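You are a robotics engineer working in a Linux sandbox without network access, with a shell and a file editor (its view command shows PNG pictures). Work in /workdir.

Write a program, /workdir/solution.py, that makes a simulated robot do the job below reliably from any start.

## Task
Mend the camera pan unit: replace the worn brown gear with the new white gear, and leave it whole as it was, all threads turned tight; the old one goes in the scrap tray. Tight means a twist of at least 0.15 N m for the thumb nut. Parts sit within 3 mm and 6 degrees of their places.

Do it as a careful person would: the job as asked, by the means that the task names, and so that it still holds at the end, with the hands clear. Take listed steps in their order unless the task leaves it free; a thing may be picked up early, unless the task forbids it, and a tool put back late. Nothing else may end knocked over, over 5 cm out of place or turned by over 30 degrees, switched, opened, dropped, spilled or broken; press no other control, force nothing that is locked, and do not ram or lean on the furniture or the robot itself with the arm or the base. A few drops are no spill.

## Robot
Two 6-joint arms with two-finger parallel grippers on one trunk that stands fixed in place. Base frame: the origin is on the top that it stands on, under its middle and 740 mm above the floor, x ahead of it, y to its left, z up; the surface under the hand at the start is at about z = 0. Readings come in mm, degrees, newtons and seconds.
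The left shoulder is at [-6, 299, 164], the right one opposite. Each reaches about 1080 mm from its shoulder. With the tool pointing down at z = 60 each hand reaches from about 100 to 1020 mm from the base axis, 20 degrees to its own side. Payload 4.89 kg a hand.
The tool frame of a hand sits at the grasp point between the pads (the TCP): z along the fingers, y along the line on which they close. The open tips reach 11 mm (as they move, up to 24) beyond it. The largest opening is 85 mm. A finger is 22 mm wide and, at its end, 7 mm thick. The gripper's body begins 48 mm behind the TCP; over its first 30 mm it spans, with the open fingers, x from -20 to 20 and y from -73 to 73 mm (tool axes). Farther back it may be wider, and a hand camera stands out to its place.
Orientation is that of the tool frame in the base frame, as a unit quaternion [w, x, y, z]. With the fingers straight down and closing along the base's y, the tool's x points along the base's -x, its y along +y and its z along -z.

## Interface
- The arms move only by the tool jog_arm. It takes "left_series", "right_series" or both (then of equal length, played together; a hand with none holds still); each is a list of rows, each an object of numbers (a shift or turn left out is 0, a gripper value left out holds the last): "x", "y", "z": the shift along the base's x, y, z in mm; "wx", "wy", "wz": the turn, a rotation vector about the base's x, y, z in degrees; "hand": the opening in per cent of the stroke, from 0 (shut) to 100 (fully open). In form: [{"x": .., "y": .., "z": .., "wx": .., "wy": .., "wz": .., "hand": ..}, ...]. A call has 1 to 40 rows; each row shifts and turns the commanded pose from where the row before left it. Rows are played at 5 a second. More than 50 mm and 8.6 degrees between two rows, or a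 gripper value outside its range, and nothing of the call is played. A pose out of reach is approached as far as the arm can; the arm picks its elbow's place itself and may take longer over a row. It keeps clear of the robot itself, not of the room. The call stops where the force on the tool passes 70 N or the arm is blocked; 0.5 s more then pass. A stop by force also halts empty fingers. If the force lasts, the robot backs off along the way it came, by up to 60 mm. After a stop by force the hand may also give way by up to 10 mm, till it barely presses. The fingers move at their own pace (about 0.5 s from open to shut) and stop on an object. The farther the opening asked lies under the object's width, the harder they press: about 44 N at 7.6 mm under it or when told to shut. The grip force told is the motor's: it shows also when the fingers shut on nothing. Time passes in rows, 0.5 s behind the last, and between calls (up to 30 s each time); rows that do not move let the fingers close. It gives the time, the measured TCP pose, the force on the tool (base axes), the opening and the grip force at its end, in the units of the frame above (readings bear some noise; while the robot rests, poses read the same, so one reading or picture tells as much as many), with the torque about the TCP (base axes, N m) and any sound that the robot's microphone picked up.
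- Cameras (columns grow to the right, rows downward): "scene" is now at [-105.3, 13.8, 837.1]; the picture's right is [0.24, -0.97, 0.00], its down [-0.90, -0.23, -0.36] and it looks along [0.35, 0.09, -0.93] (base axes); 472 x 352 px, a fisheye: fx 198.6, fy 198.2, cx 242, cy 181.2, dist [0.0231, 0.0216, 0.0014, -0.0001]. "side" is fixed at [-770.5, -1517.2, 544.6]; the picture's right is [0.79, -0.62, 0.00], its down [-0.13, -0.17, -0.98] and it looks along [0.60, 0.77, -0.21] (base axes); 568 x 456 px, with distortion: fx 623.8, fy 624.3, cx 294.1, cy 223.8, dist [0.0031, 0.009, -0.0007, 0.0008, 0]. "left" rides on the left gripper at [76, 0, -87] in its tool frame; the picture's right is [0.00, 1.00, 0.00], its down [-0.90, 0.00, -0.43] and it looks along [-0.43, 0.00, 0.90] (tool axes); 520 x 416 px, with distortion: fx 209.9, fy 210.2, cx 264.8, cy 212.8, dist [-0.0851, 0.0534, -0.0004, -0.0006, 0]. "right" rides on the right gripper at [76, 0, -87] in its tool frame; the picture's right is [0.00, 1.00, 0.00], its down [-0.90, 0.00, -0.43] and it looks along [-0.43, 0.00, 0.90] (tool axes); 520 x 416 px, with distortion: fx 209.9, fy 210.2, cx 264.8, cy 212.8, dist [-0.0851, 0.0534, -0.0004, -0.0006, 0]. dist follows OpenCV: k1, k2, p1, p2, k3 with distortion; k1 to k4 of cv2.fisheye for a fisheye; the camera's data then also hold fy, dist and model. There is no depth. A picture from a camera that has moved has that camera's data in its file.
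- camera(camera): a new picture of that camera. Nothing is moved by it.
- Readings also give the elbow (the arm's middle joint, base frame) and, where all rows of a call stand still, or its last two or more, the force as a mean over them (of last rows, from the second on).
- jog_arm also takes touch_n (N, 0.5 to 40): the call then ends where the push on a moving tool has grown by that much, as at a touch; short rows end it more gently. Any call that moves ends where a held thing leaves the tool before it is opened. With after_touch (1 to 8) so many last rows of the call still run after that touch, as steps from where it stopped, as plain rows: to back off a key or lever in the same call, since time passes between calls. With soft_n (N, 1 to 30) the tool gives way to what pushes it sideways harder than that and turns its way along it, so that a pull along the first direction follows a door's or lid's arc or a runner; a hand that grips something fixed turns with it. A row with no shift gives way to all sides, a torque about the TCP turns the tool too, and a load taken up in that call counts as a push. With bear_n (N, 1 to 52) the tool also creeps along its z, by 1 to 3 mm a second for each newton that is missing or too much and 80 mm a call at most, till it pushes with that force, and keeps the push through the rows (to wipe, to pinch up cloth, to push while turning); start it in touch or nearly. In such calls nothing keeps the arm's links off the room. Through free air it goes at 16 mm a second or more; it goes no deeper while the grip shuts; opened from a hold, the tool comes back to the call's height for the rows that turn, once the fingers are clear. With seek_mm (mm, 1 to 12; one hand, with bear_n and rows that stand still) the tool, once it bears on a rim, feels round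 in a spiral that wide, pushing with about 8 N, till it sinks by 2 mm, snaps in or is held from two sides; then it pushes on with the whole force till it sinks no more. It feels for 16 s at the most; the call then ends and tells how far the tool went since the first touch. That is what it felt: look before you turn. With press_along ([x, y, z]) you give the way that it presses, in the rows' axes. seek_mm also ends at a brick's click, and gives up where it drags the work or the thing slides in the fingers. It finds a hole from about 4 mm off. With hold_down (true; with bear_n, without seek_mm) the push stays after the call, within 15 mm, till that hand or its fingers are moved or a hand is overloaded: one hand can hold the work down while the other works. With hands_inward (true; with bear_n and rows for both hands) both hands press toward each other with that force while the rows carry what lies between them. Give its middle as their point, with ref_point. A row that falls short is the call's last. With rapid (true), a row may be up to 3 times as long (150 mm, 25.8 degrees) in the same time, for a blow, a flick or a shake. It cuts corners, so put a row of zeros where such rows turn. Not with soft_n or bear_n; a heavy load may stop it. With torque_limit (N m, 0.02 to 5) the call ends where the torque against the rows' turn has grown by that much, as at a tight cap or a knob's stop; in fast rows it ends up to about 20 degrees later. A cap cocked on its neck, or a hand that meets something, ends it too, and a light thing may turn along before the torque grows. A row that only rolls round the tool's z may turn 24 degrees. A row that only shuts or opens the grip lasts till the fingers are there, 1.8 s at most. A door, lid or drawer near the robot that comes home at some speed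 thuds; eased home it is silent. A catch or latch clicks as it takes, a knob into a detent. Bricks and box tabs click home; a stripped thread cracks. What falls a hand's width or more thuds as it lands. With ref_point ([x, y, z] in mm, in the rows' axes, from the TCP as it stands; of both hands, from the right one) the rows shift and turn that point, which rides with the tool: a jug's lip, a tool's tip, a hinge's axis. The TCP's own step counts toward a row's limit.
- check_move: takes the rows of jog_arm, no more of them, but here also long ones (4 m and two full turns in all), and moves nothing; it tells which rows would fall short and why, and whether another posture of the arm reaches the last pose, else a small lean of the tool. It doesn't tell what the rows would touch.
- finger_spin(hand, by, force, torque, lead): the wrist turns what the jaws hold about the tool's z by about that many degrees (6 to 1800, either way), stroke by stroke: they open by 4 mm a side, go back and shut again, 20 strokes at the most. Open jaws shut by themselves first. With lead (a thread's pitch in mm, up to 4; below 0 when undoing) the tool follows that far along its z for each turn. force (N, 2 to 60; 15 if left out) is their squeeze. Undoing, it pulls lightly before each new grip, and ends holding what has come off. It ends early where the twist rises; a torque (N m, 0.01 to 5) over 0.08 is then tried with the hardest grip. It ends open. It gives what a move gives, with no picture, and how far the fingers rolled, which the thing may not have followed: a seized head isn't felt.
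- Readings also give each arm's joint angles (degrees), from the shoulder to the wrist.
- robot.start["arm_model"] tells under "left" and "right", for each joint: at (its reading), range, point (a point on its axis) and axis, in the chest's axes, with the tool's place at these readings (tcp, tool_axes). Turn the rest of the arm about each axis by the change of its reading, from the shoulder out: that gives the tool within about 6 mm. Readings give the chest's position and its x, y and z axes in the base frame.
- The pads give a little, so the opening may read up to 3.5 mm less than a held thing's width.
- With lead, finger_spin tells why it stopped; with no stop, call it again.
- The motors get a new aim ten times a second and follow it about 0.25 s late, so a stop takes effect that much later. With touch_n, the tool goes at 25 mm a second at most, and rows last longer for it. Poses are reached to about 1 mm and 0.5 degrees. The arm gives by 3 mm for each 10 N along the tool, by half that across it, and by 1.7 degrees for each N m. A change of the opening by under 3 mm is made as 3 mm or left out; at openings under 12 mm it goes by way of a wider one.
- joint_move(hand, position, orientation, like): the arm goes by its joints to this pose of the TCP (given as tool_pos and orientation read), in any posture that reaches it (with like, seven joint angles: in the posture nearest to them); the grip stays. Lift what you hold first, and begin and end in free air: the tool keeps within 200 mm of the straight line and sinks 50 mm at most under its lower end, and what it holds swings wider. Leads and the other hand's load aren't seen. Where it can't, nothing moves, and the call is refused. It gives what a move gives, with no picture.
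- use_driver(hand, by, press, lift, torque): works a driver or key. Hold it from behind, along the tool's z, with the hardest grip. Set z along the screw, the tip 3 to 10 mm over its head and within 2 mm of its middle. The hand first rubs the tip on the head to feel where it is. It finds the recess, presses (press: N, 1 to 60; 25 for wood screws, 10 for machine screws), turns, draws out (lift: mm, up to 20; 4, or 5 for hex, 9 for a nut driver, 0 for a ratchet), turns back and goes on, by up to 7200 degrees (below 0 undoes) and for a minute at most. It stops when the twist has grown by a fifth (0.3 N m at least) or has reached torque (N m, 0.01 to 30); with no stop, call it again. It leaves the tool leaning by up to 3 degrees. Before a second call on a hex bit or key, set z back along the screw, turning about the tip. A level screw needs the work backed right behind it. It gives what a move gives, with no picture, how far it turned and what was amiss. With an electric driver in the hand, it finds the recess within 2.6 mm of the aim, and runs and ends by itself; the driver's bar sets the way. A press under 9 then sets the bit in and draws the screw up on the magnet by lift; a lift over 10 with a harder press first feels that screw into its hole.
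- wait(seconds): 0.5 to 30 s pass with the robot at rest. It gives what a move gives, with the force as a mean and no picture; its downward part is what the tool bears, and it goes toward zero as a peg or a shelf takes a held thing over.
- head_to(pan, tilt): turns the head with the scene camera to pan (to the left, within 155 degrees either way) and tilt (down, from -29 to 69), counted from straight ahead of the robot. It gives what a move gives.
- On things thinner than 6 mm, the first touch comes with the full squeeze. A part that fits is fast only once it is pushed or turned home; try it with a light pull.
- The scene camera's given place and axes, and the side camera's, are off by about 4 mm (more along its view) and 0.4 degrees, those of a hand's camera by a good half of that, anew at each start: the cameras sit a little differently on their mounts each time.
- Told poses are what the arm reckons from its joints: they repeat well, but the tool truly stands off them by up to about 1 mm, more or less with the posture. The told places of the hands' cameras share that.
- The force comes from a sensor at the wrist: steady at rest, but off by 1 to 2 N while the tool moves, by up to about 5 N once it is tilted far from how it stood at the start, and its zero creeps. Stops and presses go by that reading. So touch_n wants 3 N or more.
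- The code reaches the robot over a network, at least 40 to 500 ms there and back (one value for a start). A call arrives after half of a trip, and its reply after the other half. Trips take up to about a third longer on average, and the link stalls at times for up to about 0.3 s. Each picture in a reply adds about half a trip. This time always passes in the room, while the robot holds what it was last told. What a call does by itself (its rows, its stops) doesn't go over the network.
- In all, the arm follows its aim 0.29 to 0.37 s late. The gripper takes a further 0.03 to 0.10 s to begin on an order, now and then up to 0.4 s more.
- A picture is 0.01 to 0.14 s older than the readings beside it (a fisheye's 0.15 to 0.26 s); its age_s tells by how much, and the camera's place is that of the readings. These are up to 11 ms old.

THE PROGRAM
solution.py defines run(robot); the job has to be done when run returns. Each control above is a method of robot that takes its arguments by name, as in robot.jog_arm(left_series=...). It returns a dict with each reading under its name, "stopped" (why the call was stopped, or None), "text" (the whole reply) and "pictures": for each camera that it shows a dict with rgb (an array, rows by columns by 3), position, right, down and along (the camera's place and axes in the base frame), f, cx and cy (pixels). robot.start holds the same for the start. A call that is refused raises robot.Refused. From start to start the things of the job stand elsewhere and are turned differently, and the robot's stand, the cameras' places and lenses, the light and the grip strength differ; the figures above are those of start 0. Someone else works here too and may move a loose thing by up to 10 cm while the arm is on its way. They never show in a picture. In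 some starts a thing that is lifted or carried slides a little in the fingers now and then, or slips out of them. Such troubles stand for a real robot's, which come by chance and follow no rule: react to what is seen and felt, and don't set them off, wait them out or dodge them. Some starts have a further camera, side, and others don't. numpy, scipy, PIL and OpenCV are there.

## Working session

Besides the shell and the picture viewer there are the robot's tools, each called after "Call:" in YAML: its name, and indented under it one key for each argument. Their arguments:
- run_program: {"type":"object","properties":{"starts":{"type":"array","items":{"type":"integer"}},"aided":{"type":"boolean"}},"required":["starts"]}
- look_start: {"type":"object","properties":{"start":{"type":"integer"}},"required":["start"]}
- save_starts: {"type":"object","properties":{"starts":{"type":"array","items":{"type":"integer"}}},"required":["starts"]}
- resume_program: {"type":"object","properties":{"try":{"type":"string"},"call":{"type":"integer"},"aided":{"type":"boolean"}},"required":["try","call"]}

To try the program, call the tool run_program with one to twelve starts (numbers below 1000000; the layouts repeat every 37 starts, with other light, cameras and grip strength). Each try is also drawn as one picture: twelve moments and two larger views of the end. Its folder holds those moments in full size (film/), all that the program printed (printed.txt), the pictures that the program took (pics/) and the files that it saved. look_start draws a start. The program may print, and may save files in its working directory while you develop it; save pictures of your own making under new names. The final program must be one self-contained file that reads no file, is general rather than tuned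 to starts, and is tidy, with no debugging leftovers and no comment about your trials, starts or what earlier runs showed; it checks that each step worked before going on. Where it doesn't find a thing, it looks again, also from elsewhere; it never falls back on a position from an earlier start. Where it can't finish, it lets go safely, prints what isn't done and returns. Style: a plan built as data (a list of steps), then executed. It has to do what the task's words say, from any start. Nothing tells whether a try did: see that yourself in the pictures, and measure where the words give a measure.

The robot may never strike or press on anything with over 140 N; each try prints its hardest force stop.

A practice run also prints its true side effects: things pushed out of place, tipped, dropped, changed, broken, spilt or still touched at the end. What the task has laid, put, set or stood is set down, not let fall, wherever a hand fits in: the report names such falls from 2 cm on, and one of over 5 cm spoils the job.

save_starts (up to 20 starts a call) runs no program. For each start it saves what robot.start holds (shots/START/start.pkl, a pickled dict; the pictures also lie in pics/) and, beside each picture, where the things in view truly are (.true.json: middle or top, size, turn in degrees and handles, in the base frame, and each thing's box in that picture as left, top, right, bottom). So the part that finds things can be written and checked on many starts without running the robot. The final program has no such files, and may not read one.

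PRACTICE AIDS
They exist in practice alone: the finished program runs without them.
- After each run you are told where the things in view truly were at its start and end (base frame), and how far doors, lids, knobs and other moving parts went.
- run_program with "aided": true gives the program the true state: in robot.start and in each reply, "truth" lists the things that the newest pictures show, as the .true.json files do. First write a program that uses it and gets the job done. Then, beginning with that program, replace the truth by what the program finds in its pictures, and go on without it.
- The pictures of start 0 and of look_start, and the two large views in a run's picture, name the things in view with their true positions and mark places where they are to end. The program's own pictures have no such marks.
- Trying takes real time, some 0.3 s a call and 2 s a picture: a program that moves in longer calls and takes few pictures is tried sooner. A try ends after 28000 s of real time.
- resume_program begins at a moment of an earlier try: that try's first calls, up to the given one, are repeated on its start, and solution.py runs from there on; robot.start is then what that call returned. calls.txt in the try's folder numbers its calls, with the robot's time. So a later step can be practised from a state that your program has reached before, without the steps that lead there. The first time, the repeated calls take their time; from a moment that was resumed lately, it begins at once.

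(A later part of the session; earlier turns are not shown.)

Call:
run_program:
  starts: [4,9,15,19,21,33]
  aided: true

```text
start 4: the program crashed; ended at 481 s after 91 calls; force stops 0; side effects: none; picture: runs/031_start4/film.png
truly, at the start (base frame, mm): pan unit housing middle [234.0, 0.0, 48.0], turned -87.0 degrees; white gear middle [223.0, 213.0, 15.0], turned -84.0 degrees; blue gear middle [234.0, -2.0, 65.0], turned -87.0 degrees; brass output gear middle [236.0, -33.0, 87.0], turned -87.0 degrees; bearing plate middle [234.0, 0.0, 81.0], turned -87.0 degrees; thumb nut middle [229.0, 78.0, 92.0], turned -87.0 degrees; thumb nut middle [238.0, -78.0, 92.0], turned -87.0 degrees; study camera middle [230.0, -34.0, 123.0], turned -87.0 degrees; worn brown gear middle [232.0, 27.0, 57.0], turned -87.0 degrees; pan scrap top [149.0, -265.0, 4.0], turned -83.0 degrees; pan unit leaflet middle [520.0, 38.0, 133.0], turned -87.0 degrees; spares tray middle [223.0, 213.0, 9.0], turned -84.0 degrees
truly, at the end (base frame, mm): pan unit housing middle [233.0, 0.0, 48.0], turned -86.0 degrees; white gear middle [223.0, 213.0, 15.0], turned -84.0 degrees; blue gear middle [233.0, -2.0, 65.0], turned -86.0 degrees; brass output gear middle [235.0, -33.0, 87.0], turned -86.0 degrees; bearing plate middle [233.0, 0.0, 81.0], turned -86.0 degrees; thumb nut middle [238.0, 25.0, 93.0], turned 17.0 degrees; thumb nut middle [347.0, -133.0, 9.0], turned -59.0 degrees; study camera middle [133.0, -100.0, 22.0], turned -90.0 degrees; worn brown gear middle [231.0, 27.0, 57.0], turned -86.0 degrees; pan scrap top [149.0, -265.0, 4.0], turned -83.0 degrees; spares tray middle [223.0, 213.0, 9.0], turned -84.0 degrees; pan unit leaflet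 middle [520.0, 38.0, 133.0], turned -87.0 degrees; plate rest middle [45.0, -140.0, 9.0], turned -90.0 degrees; scrap tray middle [149.0, -265.0, 9.0], turned -83.0 degrees
take off the thumb nut at the motor end: the thumb nut at the motor end slipped out of the fingers
Traceback (most recent call last):
  File "solution.py", line 1544, in run
    _run(Dropper(Logged(robot)))
    ~~~~^^^^^^^^^^^^^^^^^^^^^^^^
  File "solution.py", line 1358, in run
    if attempt(job, *step):
       ~~~~~~~^^^^^^^^^^^^
  File "solution.py", line 1345, in attempt
    action(job, *things)
    ~~~~~~^^^^^^^^^^^^^^
  File "solution.py", line 1434, in g
    r = f(self, *a, **k)
  File "solution.py", line 1078, in take_off
    self.take(part)
    ~~~~~~~~~^^^^^^
  File "solution.py", line 1434, in g
    r = f(self, *a, **k)
  File "solution.py", line 1170, in take
    self.pick(part, self.find(part), False)
                    ~~~~~~~~~^^^^^^
  File "solution.py", line 1158, in find
    pose = looker.find(thing)
  File "solution.py", line 1434, in g
    r = f(self, *a, **k)
  File "solution.py", line 865, in find
    pose = self.measure(thing, guess)
  File "solution.py", line 895, in measure
    near = bench.glimpse(view, thing, guess, 40)
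  File "solution.py", line 722, in glimpse
    seen, score = max((chart.match([view], pattern, [0.0], z, floor & chart.within(radius, pose, tried)
                  ~~~^^^^^^^^^^^^^^^^^^^^^^^^^^^^^^^^^^^^^^^^^^^^^^^^^^^^^^^^^^^^^^^^^^^^^^^^^^^^^^^^^^
  File "solution.py", line 723, in <genexpr>
    & self.vacant(chart.points, part, z)) for z, floor in floors.items()),
      ~~~~~~~~~~~^^^^^^^^^^^^^^^^^^^^^^^
  File "solution.py", line 702, in vacant
    if isinstance(thing, Part) and pose.z + other.blocks[0][1] > z and (not z or other.colours == thing.colours):
                                                                                 ^^^^^^^^^^^^^
  File "solution.py", line 462, in colours
    return self.pattern[0][0]
           ~~~~~~~~~~~~^^^
IndexError: list index out of range

start 9: the program crashed; ended at 266 s after 70 calls; force stops 0; side effects: none; picture: runs/031_start9/film.png
truly, at the start (base frame, mm): pan unit housing middle [168.0, 31.0, 48.0], turned -112.0 degrees; white gear middle [248.0, 320.0, 15.0], turned -65.0 degrees; blue gear middle [167.0, 29.0, 65.0], turned -112.0 degrees; brass output gear middle [156.0, 0.0, 87.0], turned -112.0 degrees; bearing plate middle [168.0, 31.0, 81.0], turned -112.0 degrees; thumb nut middle [197.0, 103.0, 92.0], turned -112.0 degrees; thumb nut middle [139.0, -42.0, 92.0], turned -112.0 degrees; study camera middle [150.0, 2.0, 123.0], turned -112.0 degrees; worn brown gear middle [178.0, 56.0, 57.0], turned -112.0 degrees; pan scrap top [163.0, -269.0, 4.0], turned -73.0 degrees; pan unit leaflet middle [500.0, -108.0, 133.0], turned -84.0 degrees
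truly, at the end (base frame, mm): pan unit housing middle [168.0, 30.0, 48.0], turned -112.0 degrees; white gear middle [248.0, 320.0, 15.0], turned -65.0 degrees; blue gear middle [167.0, 28.0, 65.0], turned -112.0 degrees; brass output gear middle [155.0, -1.0, 87.0], turned -112.0 degrees; bearing plate middle [168.0, 30.0, 81.0], turned -112.0 degrees; thumb nut middle [197.0, 103.0, 92.0], turned -112.0 degrees; thumb nut middle [274.0, -133.0, 9.0], turned -118.0 degrees; study camera middle [255.0, -17.0, 22.0], turned -120.0 degrees; worn brown gear middle [178.0, 55.0, 57.0], turned -112.0 degrees; pan scrap top [163.0, -269.0, 4.0], turned -73.0 degrees; scrap tray middle [163.0, -269.0, 9.0], turned -73.0 degrees; plate rest middle [45.0, -190.0, 9.0], turned -90.0 degrees; pan unit leaflet middle [500.0, -108.0, 133.0], turned -84.0 degrees; spares tray middle [248.0, 320.0, 9.0], turned -65.0 degrees
take off the thumb nut at the output end: the thumb nut at the output end slipped out of the fingers
Traceback (most recent call last):
  File "solution.py", line 1544, in run
    _run(Dropper(Logged(robot)))
    ~~~~^^^^^^^^^^^^^^^^^^^^^^^^
  File "solution.py", line 1358, in run
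    if attempt(job, *step):
       ~~~~~~~^^^^^^^^^^^^
  File "solution.py", line 1345, in attempt
    action(job, *things)
    ~~~~~~^^^^^^^^^^^^^^
  File "solution.py", line 1434, in g
    r = f(self, *a, **k)
  File "solution.py", line 1078, in take_off
    self.take(part)
    ~~~~~~~~~^^^^^^
  File "solution.py", line 1434, in g
    r = f(self, *a, **k)
  File "solution.py", line 1170, in take
    self.pick(part, self.find(part), False)
                    ~~~~~~~~~^^^^^^
  File "solution.py", line 1158, in find
    pose = looker.find(thing)
  File "solution.py", line 1434, in g
    r = f(self, *a, **k)
  File "solution.py", line 865, in find
    pose = self.measure(thing, guess)
  File "solution.py", line 895, in measure
    near = bench.glimpse(view, thing, guess, 40)
  File "solution.py", line 722, in glimpse
    seen, score = max((chart.match([view], pattern, [0.0], z, floor & chart.within(radius, pose, tried)
                  ~~~^^^^^^^^^^^^^^^^^^^^^^^^^^^^^^^^^^^^^^^^^^^^^^^^^^^^^^^^^^^^^^^^^^^^^^^^^^^^^^^^^^
  File "solution.py", line 723, in <genexpr>
    & self.vacant(chart.points, part, z)) for z, floor in floors.items()),
      ~~~~~~~~~~~^^^^^^^^^^^^^^^^^^^^^^^
  File "solution.py", line 702, in vacant
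    if isinstance(thing, Part) and pose.z + other.blocks[0][1] > z and (not z or other.colours == thing.colours):
                                                                                 ^^^^^^^^^^^^^
  File "solution.py", line 462, in colours
    return self.pattern[0][0]
           ~~~~~~~~~~~~^^^
IndexError: list index out of range

start 15: the program crashed; ended at 558 s after 141 calls; force stops 0; side effects: none; picture: runs/031_start15/film.png
truly, at the start (base frame, mm): pan unit housing middle [193.0, 34.0, 48.0], turned -91.0 degrees; white gear middle [208.0, 227.0, 15.0], turned -104.0 degrees; blue gear middle [193.0, 32.0, 65.0], turned -91.0 degrees; brass output gear middle [192.0, 1.0, 87.0], turned -91.0 degrees; bearing plate middle [193.0, 34.0, 81.0], turned -91.0 degrees; thumb nut middle [193.0, 112.0, 92.0], turned -91.0 degrees; thumb nut middle [192.0, -44.0, 92.0], turned -91.0 degrees; study camera middle [186.0, 1.0, 123.0], turned -91.0 degrees; worn brown gear middle [193.0, 61.0, 57.0], turned -91.0 degrees; pan scrap top [330.0, -328.0, 4.0], turned -88.0 degrees; pan unit leaflet middle [487.0, 99.0, 133.0], turned -77.0 degrees; scrap tray middle [330.0, -328.0, 9.0], turned -88.0 degrees
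truly, at the end (base frame, mm): pan unit housing middle [192.0, 33.0, 48.0], turned -91.0 degrees; white gear middle [208.0, 227.0, 15.0], turned -104.0 degrees; blue gear middle [192.0, 31.0, 65.0], turned -91.0 degrees; brass output gear middle [191.0, 0.0, 87.0], turned -91.0 degrees; orange spacer middle [340.0, 20.0, 4.0], turned -150.0 degrees; bearing plate middle [199.0, -160.0, 21.0], turned -30.0 degrees; thumb nut middle [248.0, -188.0, 9.0], turned 97.0 degrees; thumb nut middle [153.0, -133.0, 9.0], turned 180.0 degrees; study camera middle [292.0, -60.0, 22.0], turned -90.0 degrees; worn brown gear middle [192.0, 60.0, 57.0], turned -91.0 degrees; pan scrap top [330.0, -328.0, 4.0], turned -88.0 degrees; pan unit leaflet middle [487.0, 99.0, 133.0], turned -77.0 degrees; spares tray middle [208.0, 227.0, 9.0], turned -104.0 degrees; plate rest middle [45.0, -140.0, 9.0], turned -90.0 degrees; scrap tray middle [330.0, -328.0, 9.0], turned -88.0 degrees
take off the thumb nut at the motor end: the thumb nut at the motor end slipped out of the fingers
take off the spacer: the spacer slipped out of the fingers
Traceback (most recent call last):
  File "solution.py", line 1544, in run
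    _run(Dropper(Logged(robot)))
    ~~~~^^^^^^^^^^^^^^^^^^^^^^^^
  File "solution.py", line 1358, in run
    if attempt(job, *step):
       ~~~~~~~^^^^^^^^^^^^
  File "solution.py", line 1345, in attempt
    action(job, *things)
    ~~~~~~^^^^^^^^^^^^^^
  File "solution.py", line 1434, in g
    r = f(self, *a, **k)
  File "solution.py", line 1078, in take_off
    self.take(part)
    ~~~~~~~~~^^^^^^
  File "solution.py", line 1434, in g
    r = f(self, *a, **k)
  File "solution.py", line 1170, in take
    self.pick(part, self.find(part), False)
                    ~~~~~~~~~^^^^^^
  File "solution.py", line 1158, in find
    pose = looker.find(thing)
  File "solution.py", line 1434, in g
    r = f(self, *a, **k)
  File "solution.py", line 865, in find
    pose = self.measure(thing, guess)
  File "solution.py", line 895, in measure
    near = bench.glimpse(view, thing, guess, 40)
  File "solution.py", line 722, in glimpse
    seen, score = max((chart.match([view], pattern, [0.0], z, floor & chart.within(radius, pose, tried)
                  ~~~^^^^^^^^^^^^^^^^^^^^^^^^^^^^^^^^^^^^^^^^^^^^^^^^^^^^^^^^^^^^^^^^^^^^^^^^^^^^^^^^^^
  File "solution.py", line 723, in <genexpr>
    & self.vacant(chart.points, part, z)) for z, floor in floors.items()),
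      ~~~~~~~~~~~^^^^^^^^^^^^^^^^^^^^^^^
  File "solution.py", line 702, in vacant
    if isinstance(thing, Part) and pose.z + other.blocks[0][1] > z and (not z or other.colours == thing.colours):
                                                                                 ^^^^^^^^^^^^^
  File "solution.py", line 462, in colours
    return self.pattern[0][0]
           ~~~~~~~~~~~~^^^
IndexError: list index out of range

start 19: the program crashed; ended at 474 s after 88 calls; force stops 0; side effects: none; picture: runs/031_start19/film.png
truly, at the start (base frame, mm): pan unit housing middle [160.0, 66.0, 48.0], turned -61.0 degrees; white gear middle [233.0, 320.0, 15.0], turned -101.0 degrees; blue gear middle [161.0, 64.0, 65.0], turned -61.0 degrees; brass output gear middle [176.0, 37.0, 87.0], turned -61.0 degrees; bearing plate middle [160.0, 66.0, 81.0], turned -61.0 degrees; thumb nut middle [123.0, 134.0, 92.0], turned -61.0 degrees; thumb nut middle [198.0, -3.0, 92.0], turned -61.0 degrees; study camera middle [171.0, 34.0, 123.0], turned -61.0 degrees; worn brown gear middle [148.0, 89.0, 57.0], turned -61.0 degrees; pan scrap top [213.0, -143.0, 4.0], turned -171.0 degrees; pan unit leaflet middle [485.0, 55.0, 133.0], turned -77.0 degrees; spares tray middle [233.0, 320.0, 9.0], turned -101.0 degrees
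truly, at the end (base frame, mm): pan unit housing middle [160.0, 65.0, 48.0], turned -61.0 degrees; white gear middle [233.0, 320.0, 15.0], turned -101.0 degrees; blue gear middle [161.0, 63.0, 65.0], turned -61.0 degrees; brass output gear middle [176.0, 36.0, 87.0], turned -62.0 degrees; bearing plate middle [159.0, 65.0, 81.0], turned -61.0 degrees; thumb nut middle [158.0, 103.0, 93.0], turned -79.0 degrees; thumb nut middle [272.0, 28.0, 9.0], turned 120.0 degrees; study camera middle [234.0, 137.0, 22.0], turned -60.0 degrees; pan scrap top [213.0, -143.0, 4.0], turned -171.0 degrees; scrap tray middle [213.0, -143.0, 9.0], turned -171.0 degrees; plate rest middle [45.0, -190.0, 9.0], turned -90.0 degrees; spares tray middle [233.0, 320.0, 9.0], turned -101.0 degrees; pan unit leaflet middle [485.0, 55.0, 133.0], turned -77.0 degrees
take off the thumb nut at the motor end: the thumb nut at the motor end slipped out of the fingers
Traceback (most recent call last):
  File "solution.py", line 1544, in run
    _run(Dropper(Logged(robot)))
    ~~~~^^^^^^^^^^^^^^^^^^^^^^^^
  File "solution.py", line 1358, in run
    if attempt(job, *step):
       ~~~~~~~^^^^^^^^^^^^
  File "solution.py", line 1345, in attempt
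    action(job, *things)
    ~~~~~~^^^^^^^^^^^^^^
  File "solution.py", line 1434, in g
    r = f(self, *a, **k)
  File "solution.py", line 1078, in take_off
    self.take(part)
    ~~~~~~~~~^^^^^^
  File "solution.py", line 1434, in g
    r = f(self, *a, **k)
  File "solution.py", line 1170, in take
    self.pick(part, self.find(part), False)
                    ~~~~~~~~~^^^^^^
  File "solution.py", line 1158, in find
    pose = looker.find(thing)
  File "solution.py", line 1434, in g
    r = f(self, *a, **k)
  File "solution.py", line 865, in find
    pose = self.measure(thing, guess)
  File "solution.py", line 895, in measure
    near = bench.glimpse(view, thing, guess, 40)
  File "solution.py", line 722, in glimpse
    seen, score = max((chart.match([view], pattern, [0.0], z, floor & chart.within(radius, pose, tried)
                  ~~~^^^^^^^^^^^^^^^^^^^^^^^^^^^^^^^^^^^^^^^^^^^^^^^^^^^^^^^^^^^^^^^^^^^^^^^^^^^^^^^^^^
  File "solution.py", line 723, in <genexpr>
    & self.vacant(chart.points, part, z)) for z, floor in floors.items()),
      ~~~~~~~~~~~^^^^^^^^^^^^^^^^^^^^^^^
  File "solution.py", line 702, in vacant
    if isinstance(thing, Part) and pose.z + other.blocks[0][1] > z and (not z or other.colours == thing.colours):
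                                                                                 ^^^^^^^^^^^^^
  File "solution.py", line 462, in colours
    return self.pattern[0][0]
           ~~~~~~~~~~~~^^^
IndexError: list index out of range

start 21: the program crashed; ended at 600 s after 158 calls; force stops 0; side effects: none; picture: runs/031_start21/film.png
truly, at the start (base frame, mm): pan unit housing middle [178.0, 75.0, 48.0], turned -164.0 degrees; white gear middle [189.0, 253.0, 15.0], turned -75.0 degrees; blue gear middle [176.0, 74.0, 65.0], turned -164.0 degrees; brass output gear middle [146.0, 66.0, 87.0], turned -164.0 degrees; bearing plate middle [178.0, 75.0, 81.0], turned -164.0 degrees; thumb nut middle [253.0, 96.0, 92.0], turned -164.0 degrees; thumb nut middle [103.0, 54.0, 92.0], turned -164.0 degrees; study camera middle [144.0, 72.0, 123.0], turned -164.0 degrees; worn brown gear middle [204.0, 82.0, 57.0], turned -164.0 degrees; pan scrap top [227.0, -192.0, 4.0], turned 46.0 degrees; pan unit leaflet middle [458.0, -66.0, 133.0], turned -97.0 degrees; spares tray middle [189.0, 253.0, 9.0], turned -75.0 degrees
truly, at the end (base frame, mm): pan unit housing middle [178.0, 73.0, 48.0], turned -164.0 degrees; white gear middle [189.0, 253.0, 15.0], turned -75.0 degrees; blue gear middle [280.0, -80.0, 11.0], turned 150.0 degrees; brass output gear middle [320.0, 220.0, 25.0], turned -180.0 degrees; orange spacer middle [321.0, 160.0, 4.0], turned 180.0 degrees; bearing plate middle [140.0, -79.0, 21.0], turned -120.0 degrees; thumb nut middle [112.0, -127.0, 9.0], turned -120.0 degrees; thumb nut middle [168.0, -33.0, 9.0], turned 151.0 degrees; study camera middle [240.0, -13.0, 22.0], turned -180.0 degrees; worn brown gear middle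 [204.0, 81.0, 57.0], turned -164.0 degrees; pan scrap top [227.0, -192.0, 4.0], turned 46.0 degrees; pan unit leaflet middle [458.0, -66.0, 133.0], turned -97.0 degrees; scrap tray middle [227.0, -192.0, 9.0], turned 46.0 degrees; plate rest middle [45.0, -190.0, 9.0], turned -90.0 degrees; spares tray middle [189.0, 253.0, 9.0], turned -75.0 degrees
take off the blue gear: the blue gear slipped out of the fingers
Traceback (most recent call last):
  File "solution.py", line 1544, in run
    _run(Dropper(Logged(robot)))
    ~~~~^^^^^^^^^^^^^^^^^^^^^^^^
  File "solution.py", line 1358, in run
    if attempt(job, *step):
       ~~~~~~~^^^^^^^^^^^^
  File "solution.py", line 1345, in attempt
    action(job, *things)
    ~~~~~~^^^^^^^^^^^^^^
  File "solution.py", line 1434, in g
    r = f(self, *a, **k)
  File "solution.py", line 1078, in take_off
    self.take(part)
    ~~~~~~~~~^^^^^^
  File "solution.py", line 1434, in g
    r = f(self, *a, **k)
  File "solution.py", line 1170, in take
    self.pick(part, self.find(part), False)
                    ~~~~~~~~~^^^^^^
  File "solution.py", line 1158, in find
    pose = looker.find(thing)
  File "solution.py", line 1434, in g
    r = f(self, *a, **k)
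  File "solution.py", line 865, in find
    pose = self.measure(thing, guess)
  File "solution.py", line 895, in measure
    near = bench.glimpse(view, thing, guess, 40)
  File "solution.py", line 722, in glimpse
    seen, score = max((chart.match([view], pattern, [0.0], z, floor & chart.within(radius, pose, tried)
                  ~~~^^^^^^^^^^^^^^^^^^^^^^^^^^^^^^^^^^^^^^^^^^^^^^^^^^^^^^^^^^^^^^^^^^^^^^^^^^^^^^^^^^
  File "solution.py", line 723, in <genexpr>
    & self.vacant(chart.points, part, z)) for z, floor in floors.items()),
      ~~~~~~~~~~~^^^^^^^^^^^^^^^^^^^^^^^
  File "solution.py", line 702, in vacant
    if isinstance(thing, Part) and pose.z + other.blocks[0][1] > z and (not z or other.colours == thing.colours):
                                                                                 ^^^^^^^^^^^^^
  File "solution.py", line 462, in colours
    return self.pattern[0][0]
           ~~~~~~~~~~~~^^^
IndexError: list index out of range

start 33: the program crashed; ended at 491 s after 98 calls; force stops 0; side effects: none; picture: runs/031_start33/film.png
truly, at the start (base frame, mm): pan unit housing middle [265.0, 54.0, 48.0], turned -64.0 degrees; white gear middle [221.0, 278.0, 15.0], turned -68.0 degrees; blue gear middle [266.0, 52.0, 65.0], turned -64.0 degrees; brass output gear middle [279.0, 24.0, 87.0], turned -64.0 degrees; bearing plate middle [265.0, 54.0, 81.0], turned -64.0 degrees; thumb nut middle [231.0, 124.0, 92.0], turned -64.0 degrees; thumb nut middle [299.0, -16.0, 92.0], turned -64.0 degrees; study camera middle [274.0, 22.0, 123.0], turned -64.0 degrees; worn brown gear middle [253.0, 78.0, 57.0], turned -64.0 degrees; pan scrap top [235.0, -202.0, 4.0], turned 165.0 degrees; pan unit leaflet middle [477.0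, 45.0, 133.0], turned -87.0 degrees; spares tray middle [221.0, 278.0, 9.0], turned -68.0 degrees
truly, at the end (base frame, mm): pan unit housing middle [264.0, 53.0, 48.0], turned -65.0 degrees; white gear middle [221.0, 278.0, 15.0], turned -68.0 degrees; blue gear middle [265.0, 52.0, 65.0], turned -65.0 degrees; brass output gear middle [278.0, 24.0, 87.0], turned -65.0 degrees; bearing plate middle [264.0, 53.0, 81.0], turned -65.0 degrees; thumb nut middle [252.0, 91.0, 93.0], turned 124.0 degrees; thumb nut middle [73.0, 188.0, 9.0], turned 152.0 degrees; study camera middle [155.0, -36.0, 22.0], turned -120.0 degrees; worn brown gear middle [253.0, 78.0, 57.0], turned -65.0 degrees; pan scrap top [235.0, -202.0, 4.0], turned 165.0 degrees; spares tray middle [221.0, 278.0, 9.0], turned -68.0 degrees; pan unit leaflet middle [477.0, 45.0, 133.0], turned -87.0 degrees; scrap tray middle [235.0, -202.0, 9.0], turned 165.0 degrees; plate rest middle [45.0, -190.0, 9.0], turned -90.0 degrees
 thumb nut at the motor end: the thumb nut at the motor end slipped out of the fingers
take off the thumb nut at the motor end: the fingers met something on their way down to the thumb nut at the motor end
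Traceback (most recent call last):
  File "solution.py", line 1544, in run
    _run(Dropper(Logged(robot)))
    ~~~~^^^^^^^^^^^^^^^^^^^^^^^^
  File "solution.py", line 1358, in run
    if attempt(job, *step):
       ~~~~~~~^^^^^^^^^^^^
  File "solution.py", line 1345, in attempt
    action(job, *things)
    ~~~~~~^^^^^^^^^^^^^^
  File "solution.py", line 1434, in g
    r = f(self, *a, **k)
  File "solution.py", line 1078, in take_off
    self.take(part)
    ~~~~~~~~~^^^^^^
  File "solution.py", line 1434, in g
    r = f(self, *a, **k)
  File "solution.py", line 1170, in take
    self.pick(part, self.find(part), False)
                    ~~~~~~~~~^^^^^^
  File "solution.py", line 1158, in find
    pose = looker.find(thing)
  File "solution.py", line 1434, in g
    r = f(self, *a, **k)
  File "solution.py", line 865, in find
    pose = self.measure(thing, guess)
  File "solution.py", line 895, in measure
    near = bench.glimpse(view, thing, guess, 40)
  File "solution.py", line 722, in glimpse
    seen, score = max((chart.match([view], pattern, [0.0], z, floor & chart.within(radius, pose, tried)
                  ~~~^^^^^^^^^^^^^^^^^^^^^^^^^^^^^^^^^^^^^^^^^^^^^^^^^^^^^^^^^^^^^^^^^^^^^^^^^^^^^^^^^^
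  File "solution.py", line 723, in <genexpr>
    & self.vacant(chart.points, part, z)) for z, floor in floors.items()),
      ~~~~~~~~~~~^^^^^^^^^^^^^^^^^^^^^^^
  File "solution.py", line 702, in vacant
    if isinstance(thing, Part) and pose.z + other.blocks[0][1] > z and (not z or other.colours == thing.colours):
                                                                                 ^^^^^^^^^^^^^
  File "solution.py", line 462, in colours
    return self.pattern[0][0]
           ~~~~~~~~~~~~^^^
IndexError: list index out of range
```

```bash
cd /workdir && ls && wc -l src/*.py && cat mk.sh && cat src/a_head.py src/b_arm.py
```

```text
data.py
err.py
geo0.py
held.py
layouts.txt
lg.sh
lib0.py
mk.sh
mock.py
mont.py
mounts.pkl
old
ov.py
pics
runs
shots
sl.py
solution.py
src
start0
sub.py
summ.py
t1.py
t10.py
t11.py
t12.py
t13.py
t14.py
t2.py
t20.py
t21.py
t22.py
t23.py
t3.py
t30.py
t31.py
t4.py
t5.py
t6.py
t7.py
t8.py
t9.py
tab.py
tab2.py
v
vw.py
whole.py
   52 src/a_head.py
  137 src/b_arm.py
  199 src/c_view.py
  337 src/d_find.py
   55 src/dev.py
  293 src/e_hand.py
  347 src/f_job.py
   26 src/x_base.py
   43 src/x_drop.py
   38 src/x_end.py
   53 src/x_lift.py
   79 src/x_plate.py
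   19 src/x_reach.py
   26 src/x_spin.py
   55 src/x_survey.py
   81 src/z_dev.py
 1840 total
#!/bin/bash
cd /workdir
P="src/a_head.py src/b_arm.py src/c_view.py src/d_find.py src/e_hand.py src/f_job.py"
if [ "$1" = final ]; then cat $P > solution.py; else cat $P src/dev.py src/z_dev.py $1 > solution.py; fi
cat $P > whole.py
python3 -c "import ast;ast.parse(open('solution.py').read())" && wc -l solution.py
"""Mend the camera pan unit: swap the worn brown gear for the new white one.

Lengths are in mm and angles in degrees, in the robot's base frame. The unit's own frame has
u along its row of axles (from the motor towards the output shaft) and v to the left of that.
"""
import collections
import contextlib
import functools
import itertools
from dataclasses import dataclass, replace

import cv2
import numpy as np
from scipy import ndimage
from scipy.optimize import differential_evolution, least_squares
from scipy.spatial.transform import Rotation


class Trouble(Exception):
    """A step did not work out."""


class OutOfReach(Trouble):
    """This arm has no free pose for what was asked of it."""


def wrap(angle):
    return (angle + 180.0) % 360.0 - 180.0


def along(angle):
    return np.stack([np.cos(np.radians(angle)), np.sin(np.radians(angle))], -1)


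def turned(points, angle):
    """Plane points turned about the origin."""
    points = np.asarray(points, float)
    return points[..., :1] * along(angle) + points[..., 1:2] * along(angle + 90.0)


def stance(yaw, lean):
    """The axes of a thing that is turned to `yaw` and leans that way."""
    return Rotation.from_euler("yz", [lean, yaw], degrees=True).as_matrix()


def unit(vectors):
    return vectors / np.maximum(np.linalg.norm(vectors, axis=-1, keepdims=True), 1e-9)


def at_height(xy, z):
    xy = np.asarray(xy, float)[..., :2]
    return np.concatenate([xy, np.broadcast_to(z, xy.shape[:-1])[..., None]], -1)


# ------------------------------------------------------------------------------------------ arms

def tool_axes(yaw, lean):
    """Fingers down, closing across `yaw`. The wrist leans towards `yaw`; the camera is on the other side."""
    return stance(yaw, lean) @ np.diag([-1.0, 1.0, -1.0])


class Arm:
    """One arm. Its fingers point down unless a lean is given, so that a pose is a point and a yaw."""

    WRIST_OFFSET = 134.0
    TWIST_LIMIT = 168.0
    STROKE = 85.0

    def __init__(self, robot, side):
        self.robot, self.side = robot, side
        self.sign = 1.0 if side == "left" else -1.0
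        self.base = np.array(robot.start["arm_model"][side]["point"][0][:2])
        self.elbow_room = np.inf
        self.aim, self.aim_axes = np.zeros(3), np.eye(3)
        self.read(robot.start, trust=1.0)

    def read(self, reply, trust):
        w, x, y, z = reply[self.side + "_orientation"]
        self.pos = np.array(reply[self.side + "_tool_pos"], float)
        self.axes = Rotation.from_quat([x, y, z, w]).as_matrix()
        self.force = np.array(reply[self.side + "_wrist_force"], float)
        self.width = reply[self.side + "_grip_width"]
        self.stopped, self.text = reply["stopped"], reply["text"]
        self.rebase(trust)

    def rebase(self, trust):
        """Draw the reckoned commanded pose, from which all rows count, towards the measured one."""
        drift = Rotation.from_matrix(self.axes @ self.aim_axes.T).as_rotvec()
        self.aim = self.aim + trust * (self.pos - self.aim)
        self.aim_axes = Rotation.from_rotvec(trust * drift).as_matrix() @ self.aim_axes

    @property
    def yaw(self):
        return np.degrees(np.arctan2(-self.axes[1, 0], -self.axes[0, 0]))

    @property
    def lean(self):
        return np.degrees(np.arcsin(self.aim_axes[2, 0]))

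    def radius(self, point):
        return np.linalg.norm(np.asarray(point)[..., :2] - self.base, axis=-1)

    def spans(self, point, margin=0.0):
        """Whether the arm can work there. The nearer to its base, the farther the elbow stands out behind."""
        radius = self.radius(point)
        elbow = self.base[1] - 1.11 * (505.0 - radius) * along(self.heading(point))[..., 1]
        return (radius > 245.0 + margin) & (radius < 885.0 - margin) & (self.sign * elbow < self.elbow_room - margin)

    def heading(self, point):
        """The way the arm points when the tool is at `point`."""
        dx, dy = np.moveaxis(np.asarray(point)[..., :2] - self.base, -1, 0)
        aside = np.arcsin(self.WRIST_OFFSET / np.maximum(np.hypot(dx, dy), self.WRIST_OFFSET))
        return np.degrees(np.arctan2(dy, dx) + self.sign * aside)

    def twist(self, point, yaw):
        return wrap(yaw - self.heading(point))

    def rows_to(self, point, yaw, lean, step):
        """Rows along a straight line, with the wrist turning the way round that it is free to."""
        twists = self.twist(self.aim, self.yaw), self.twist(point, yaw)
        for count in itertools.count(1):
            path = np.linspace(self.aim, point, count + 1)
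            yaws = np.unwrap(self.heading(path), period=360) + np.linspace(*twists, count + 1)
            leans = np.linspace(self.lean, lean, count + 1)
            if np.linalg.norm(path[1] - path[0]) <= step and np.hypot(np.diff(yaws), np.diff(leans)).max() <= 7.5:
                break
        axes = [self.aim_axes, *map(tool_axes, yaws[1:], leans[1:])]
        return [np.r_[path[i + 1] - path[i], Rotation.from_matrix(axes[i + 1] @ axes[i].T).as_rotvec(degrees=True)]
                for i in range(count)]

    def series(self, rows, opening=None):
        extra = {} if opening is None else {"hand": 100.0 * opening / self.STROKE}
        return {self.side + "_series": [dict(zip(("x", "y", "z", "wx", "wy", "wz"), map(float, row)), **extra)
                                        for row in rows]}

    def play(self, rows, opening=None, **options):
        """Play rows of six numbers; tells whether they ran to their end."""
        for first in range(0, len(rows), 40):
            batch = rows[first:first + 40]
            reply = self.robot.jog_arm(**self.series(batch, opening), **options)
            for row in batch:
                self.aim = self.aim + row[:3]
                self.aim_axes = Rotation.from_rotvec(row[3:], degrees=True).as_matrix() @ self.aim_axes
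            upset = reply["stopped"] or "bear_n" in options or "out of reach" in reply["text"]
            self.read(reply, trust=1.0 if upset else 0.2)
            if self.stopped:
                return False
        return True

    def move(self, point, yaw, opening=None, lean=0.0, step=45.0, within=2.0, **options):
        """Go to a pose and correct what is left of the way; tells whether the tool got there."""
        for _ in range(4):
            if not self.play(self.rows_to(np.asarray(point, float), yaw, lean, step), opening, **options):
                return False
            left = max(np.linalg.norm(self.pos - point), 1.5 * abs(wrap(self.yaw - yaw)))
            if left < within:
                break
            self.rebase(0.6)
        return left < 3.0

    def lift_to(self, z, **options):
        """Go straight up or down; tells whether nothing stopped it."""
        step = options.pop("step", 45.0)
        count = max(int(np.ceil(abs(z - self.aim[2]) / step)), 1)
        return self.play([np.array([0, 0, (z - self.aim[2]) / count, 0, 0, 0])] * count, **options)

    def set_opening(self, opening):
        self.play([np.zeros(6)], opening)

    def press(self, force, rows=2, **options):
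        self.play([np.zeros(6)] * rows, bear_n=force, **options)

    def spin(self, **options):
        self.read(self.robot.finger_spin(hand=self.side, **options), trust=1.0)

    def reaches(self, point, yaw, lean, height):
        """Whether the tool can come down to a pose from a height, by the robot's own reckoning."""
        above = at_height(point, max(point[2], height))
        turn = (wrap(self.heading(point) - self.heading(self.aim))
                + self.twist(point, yaw) - self.twist(self.aim, self.yaw))
        rows = [np.r_[above - self.aim, 0, 0, turn], np.r_[0, 0, 0, lean * along(yaw + 90), 0],
                np.r_[point - above, 0, 0, 0]]
        return "fall short" not in self.robot.check_move(**self.series(rows))["text"]

    def rest(self, twist=0.0):
        """Fold up over the arm's own base, out of the way of the other arm and of the head camera."""
        heading = -60.0 * self.sign
        point = at_height(self.base + turned([240.0, -self.sign * self.WRIST_OFFSET], heading), 680.0)
        return self.move(point, heading + twist)
```

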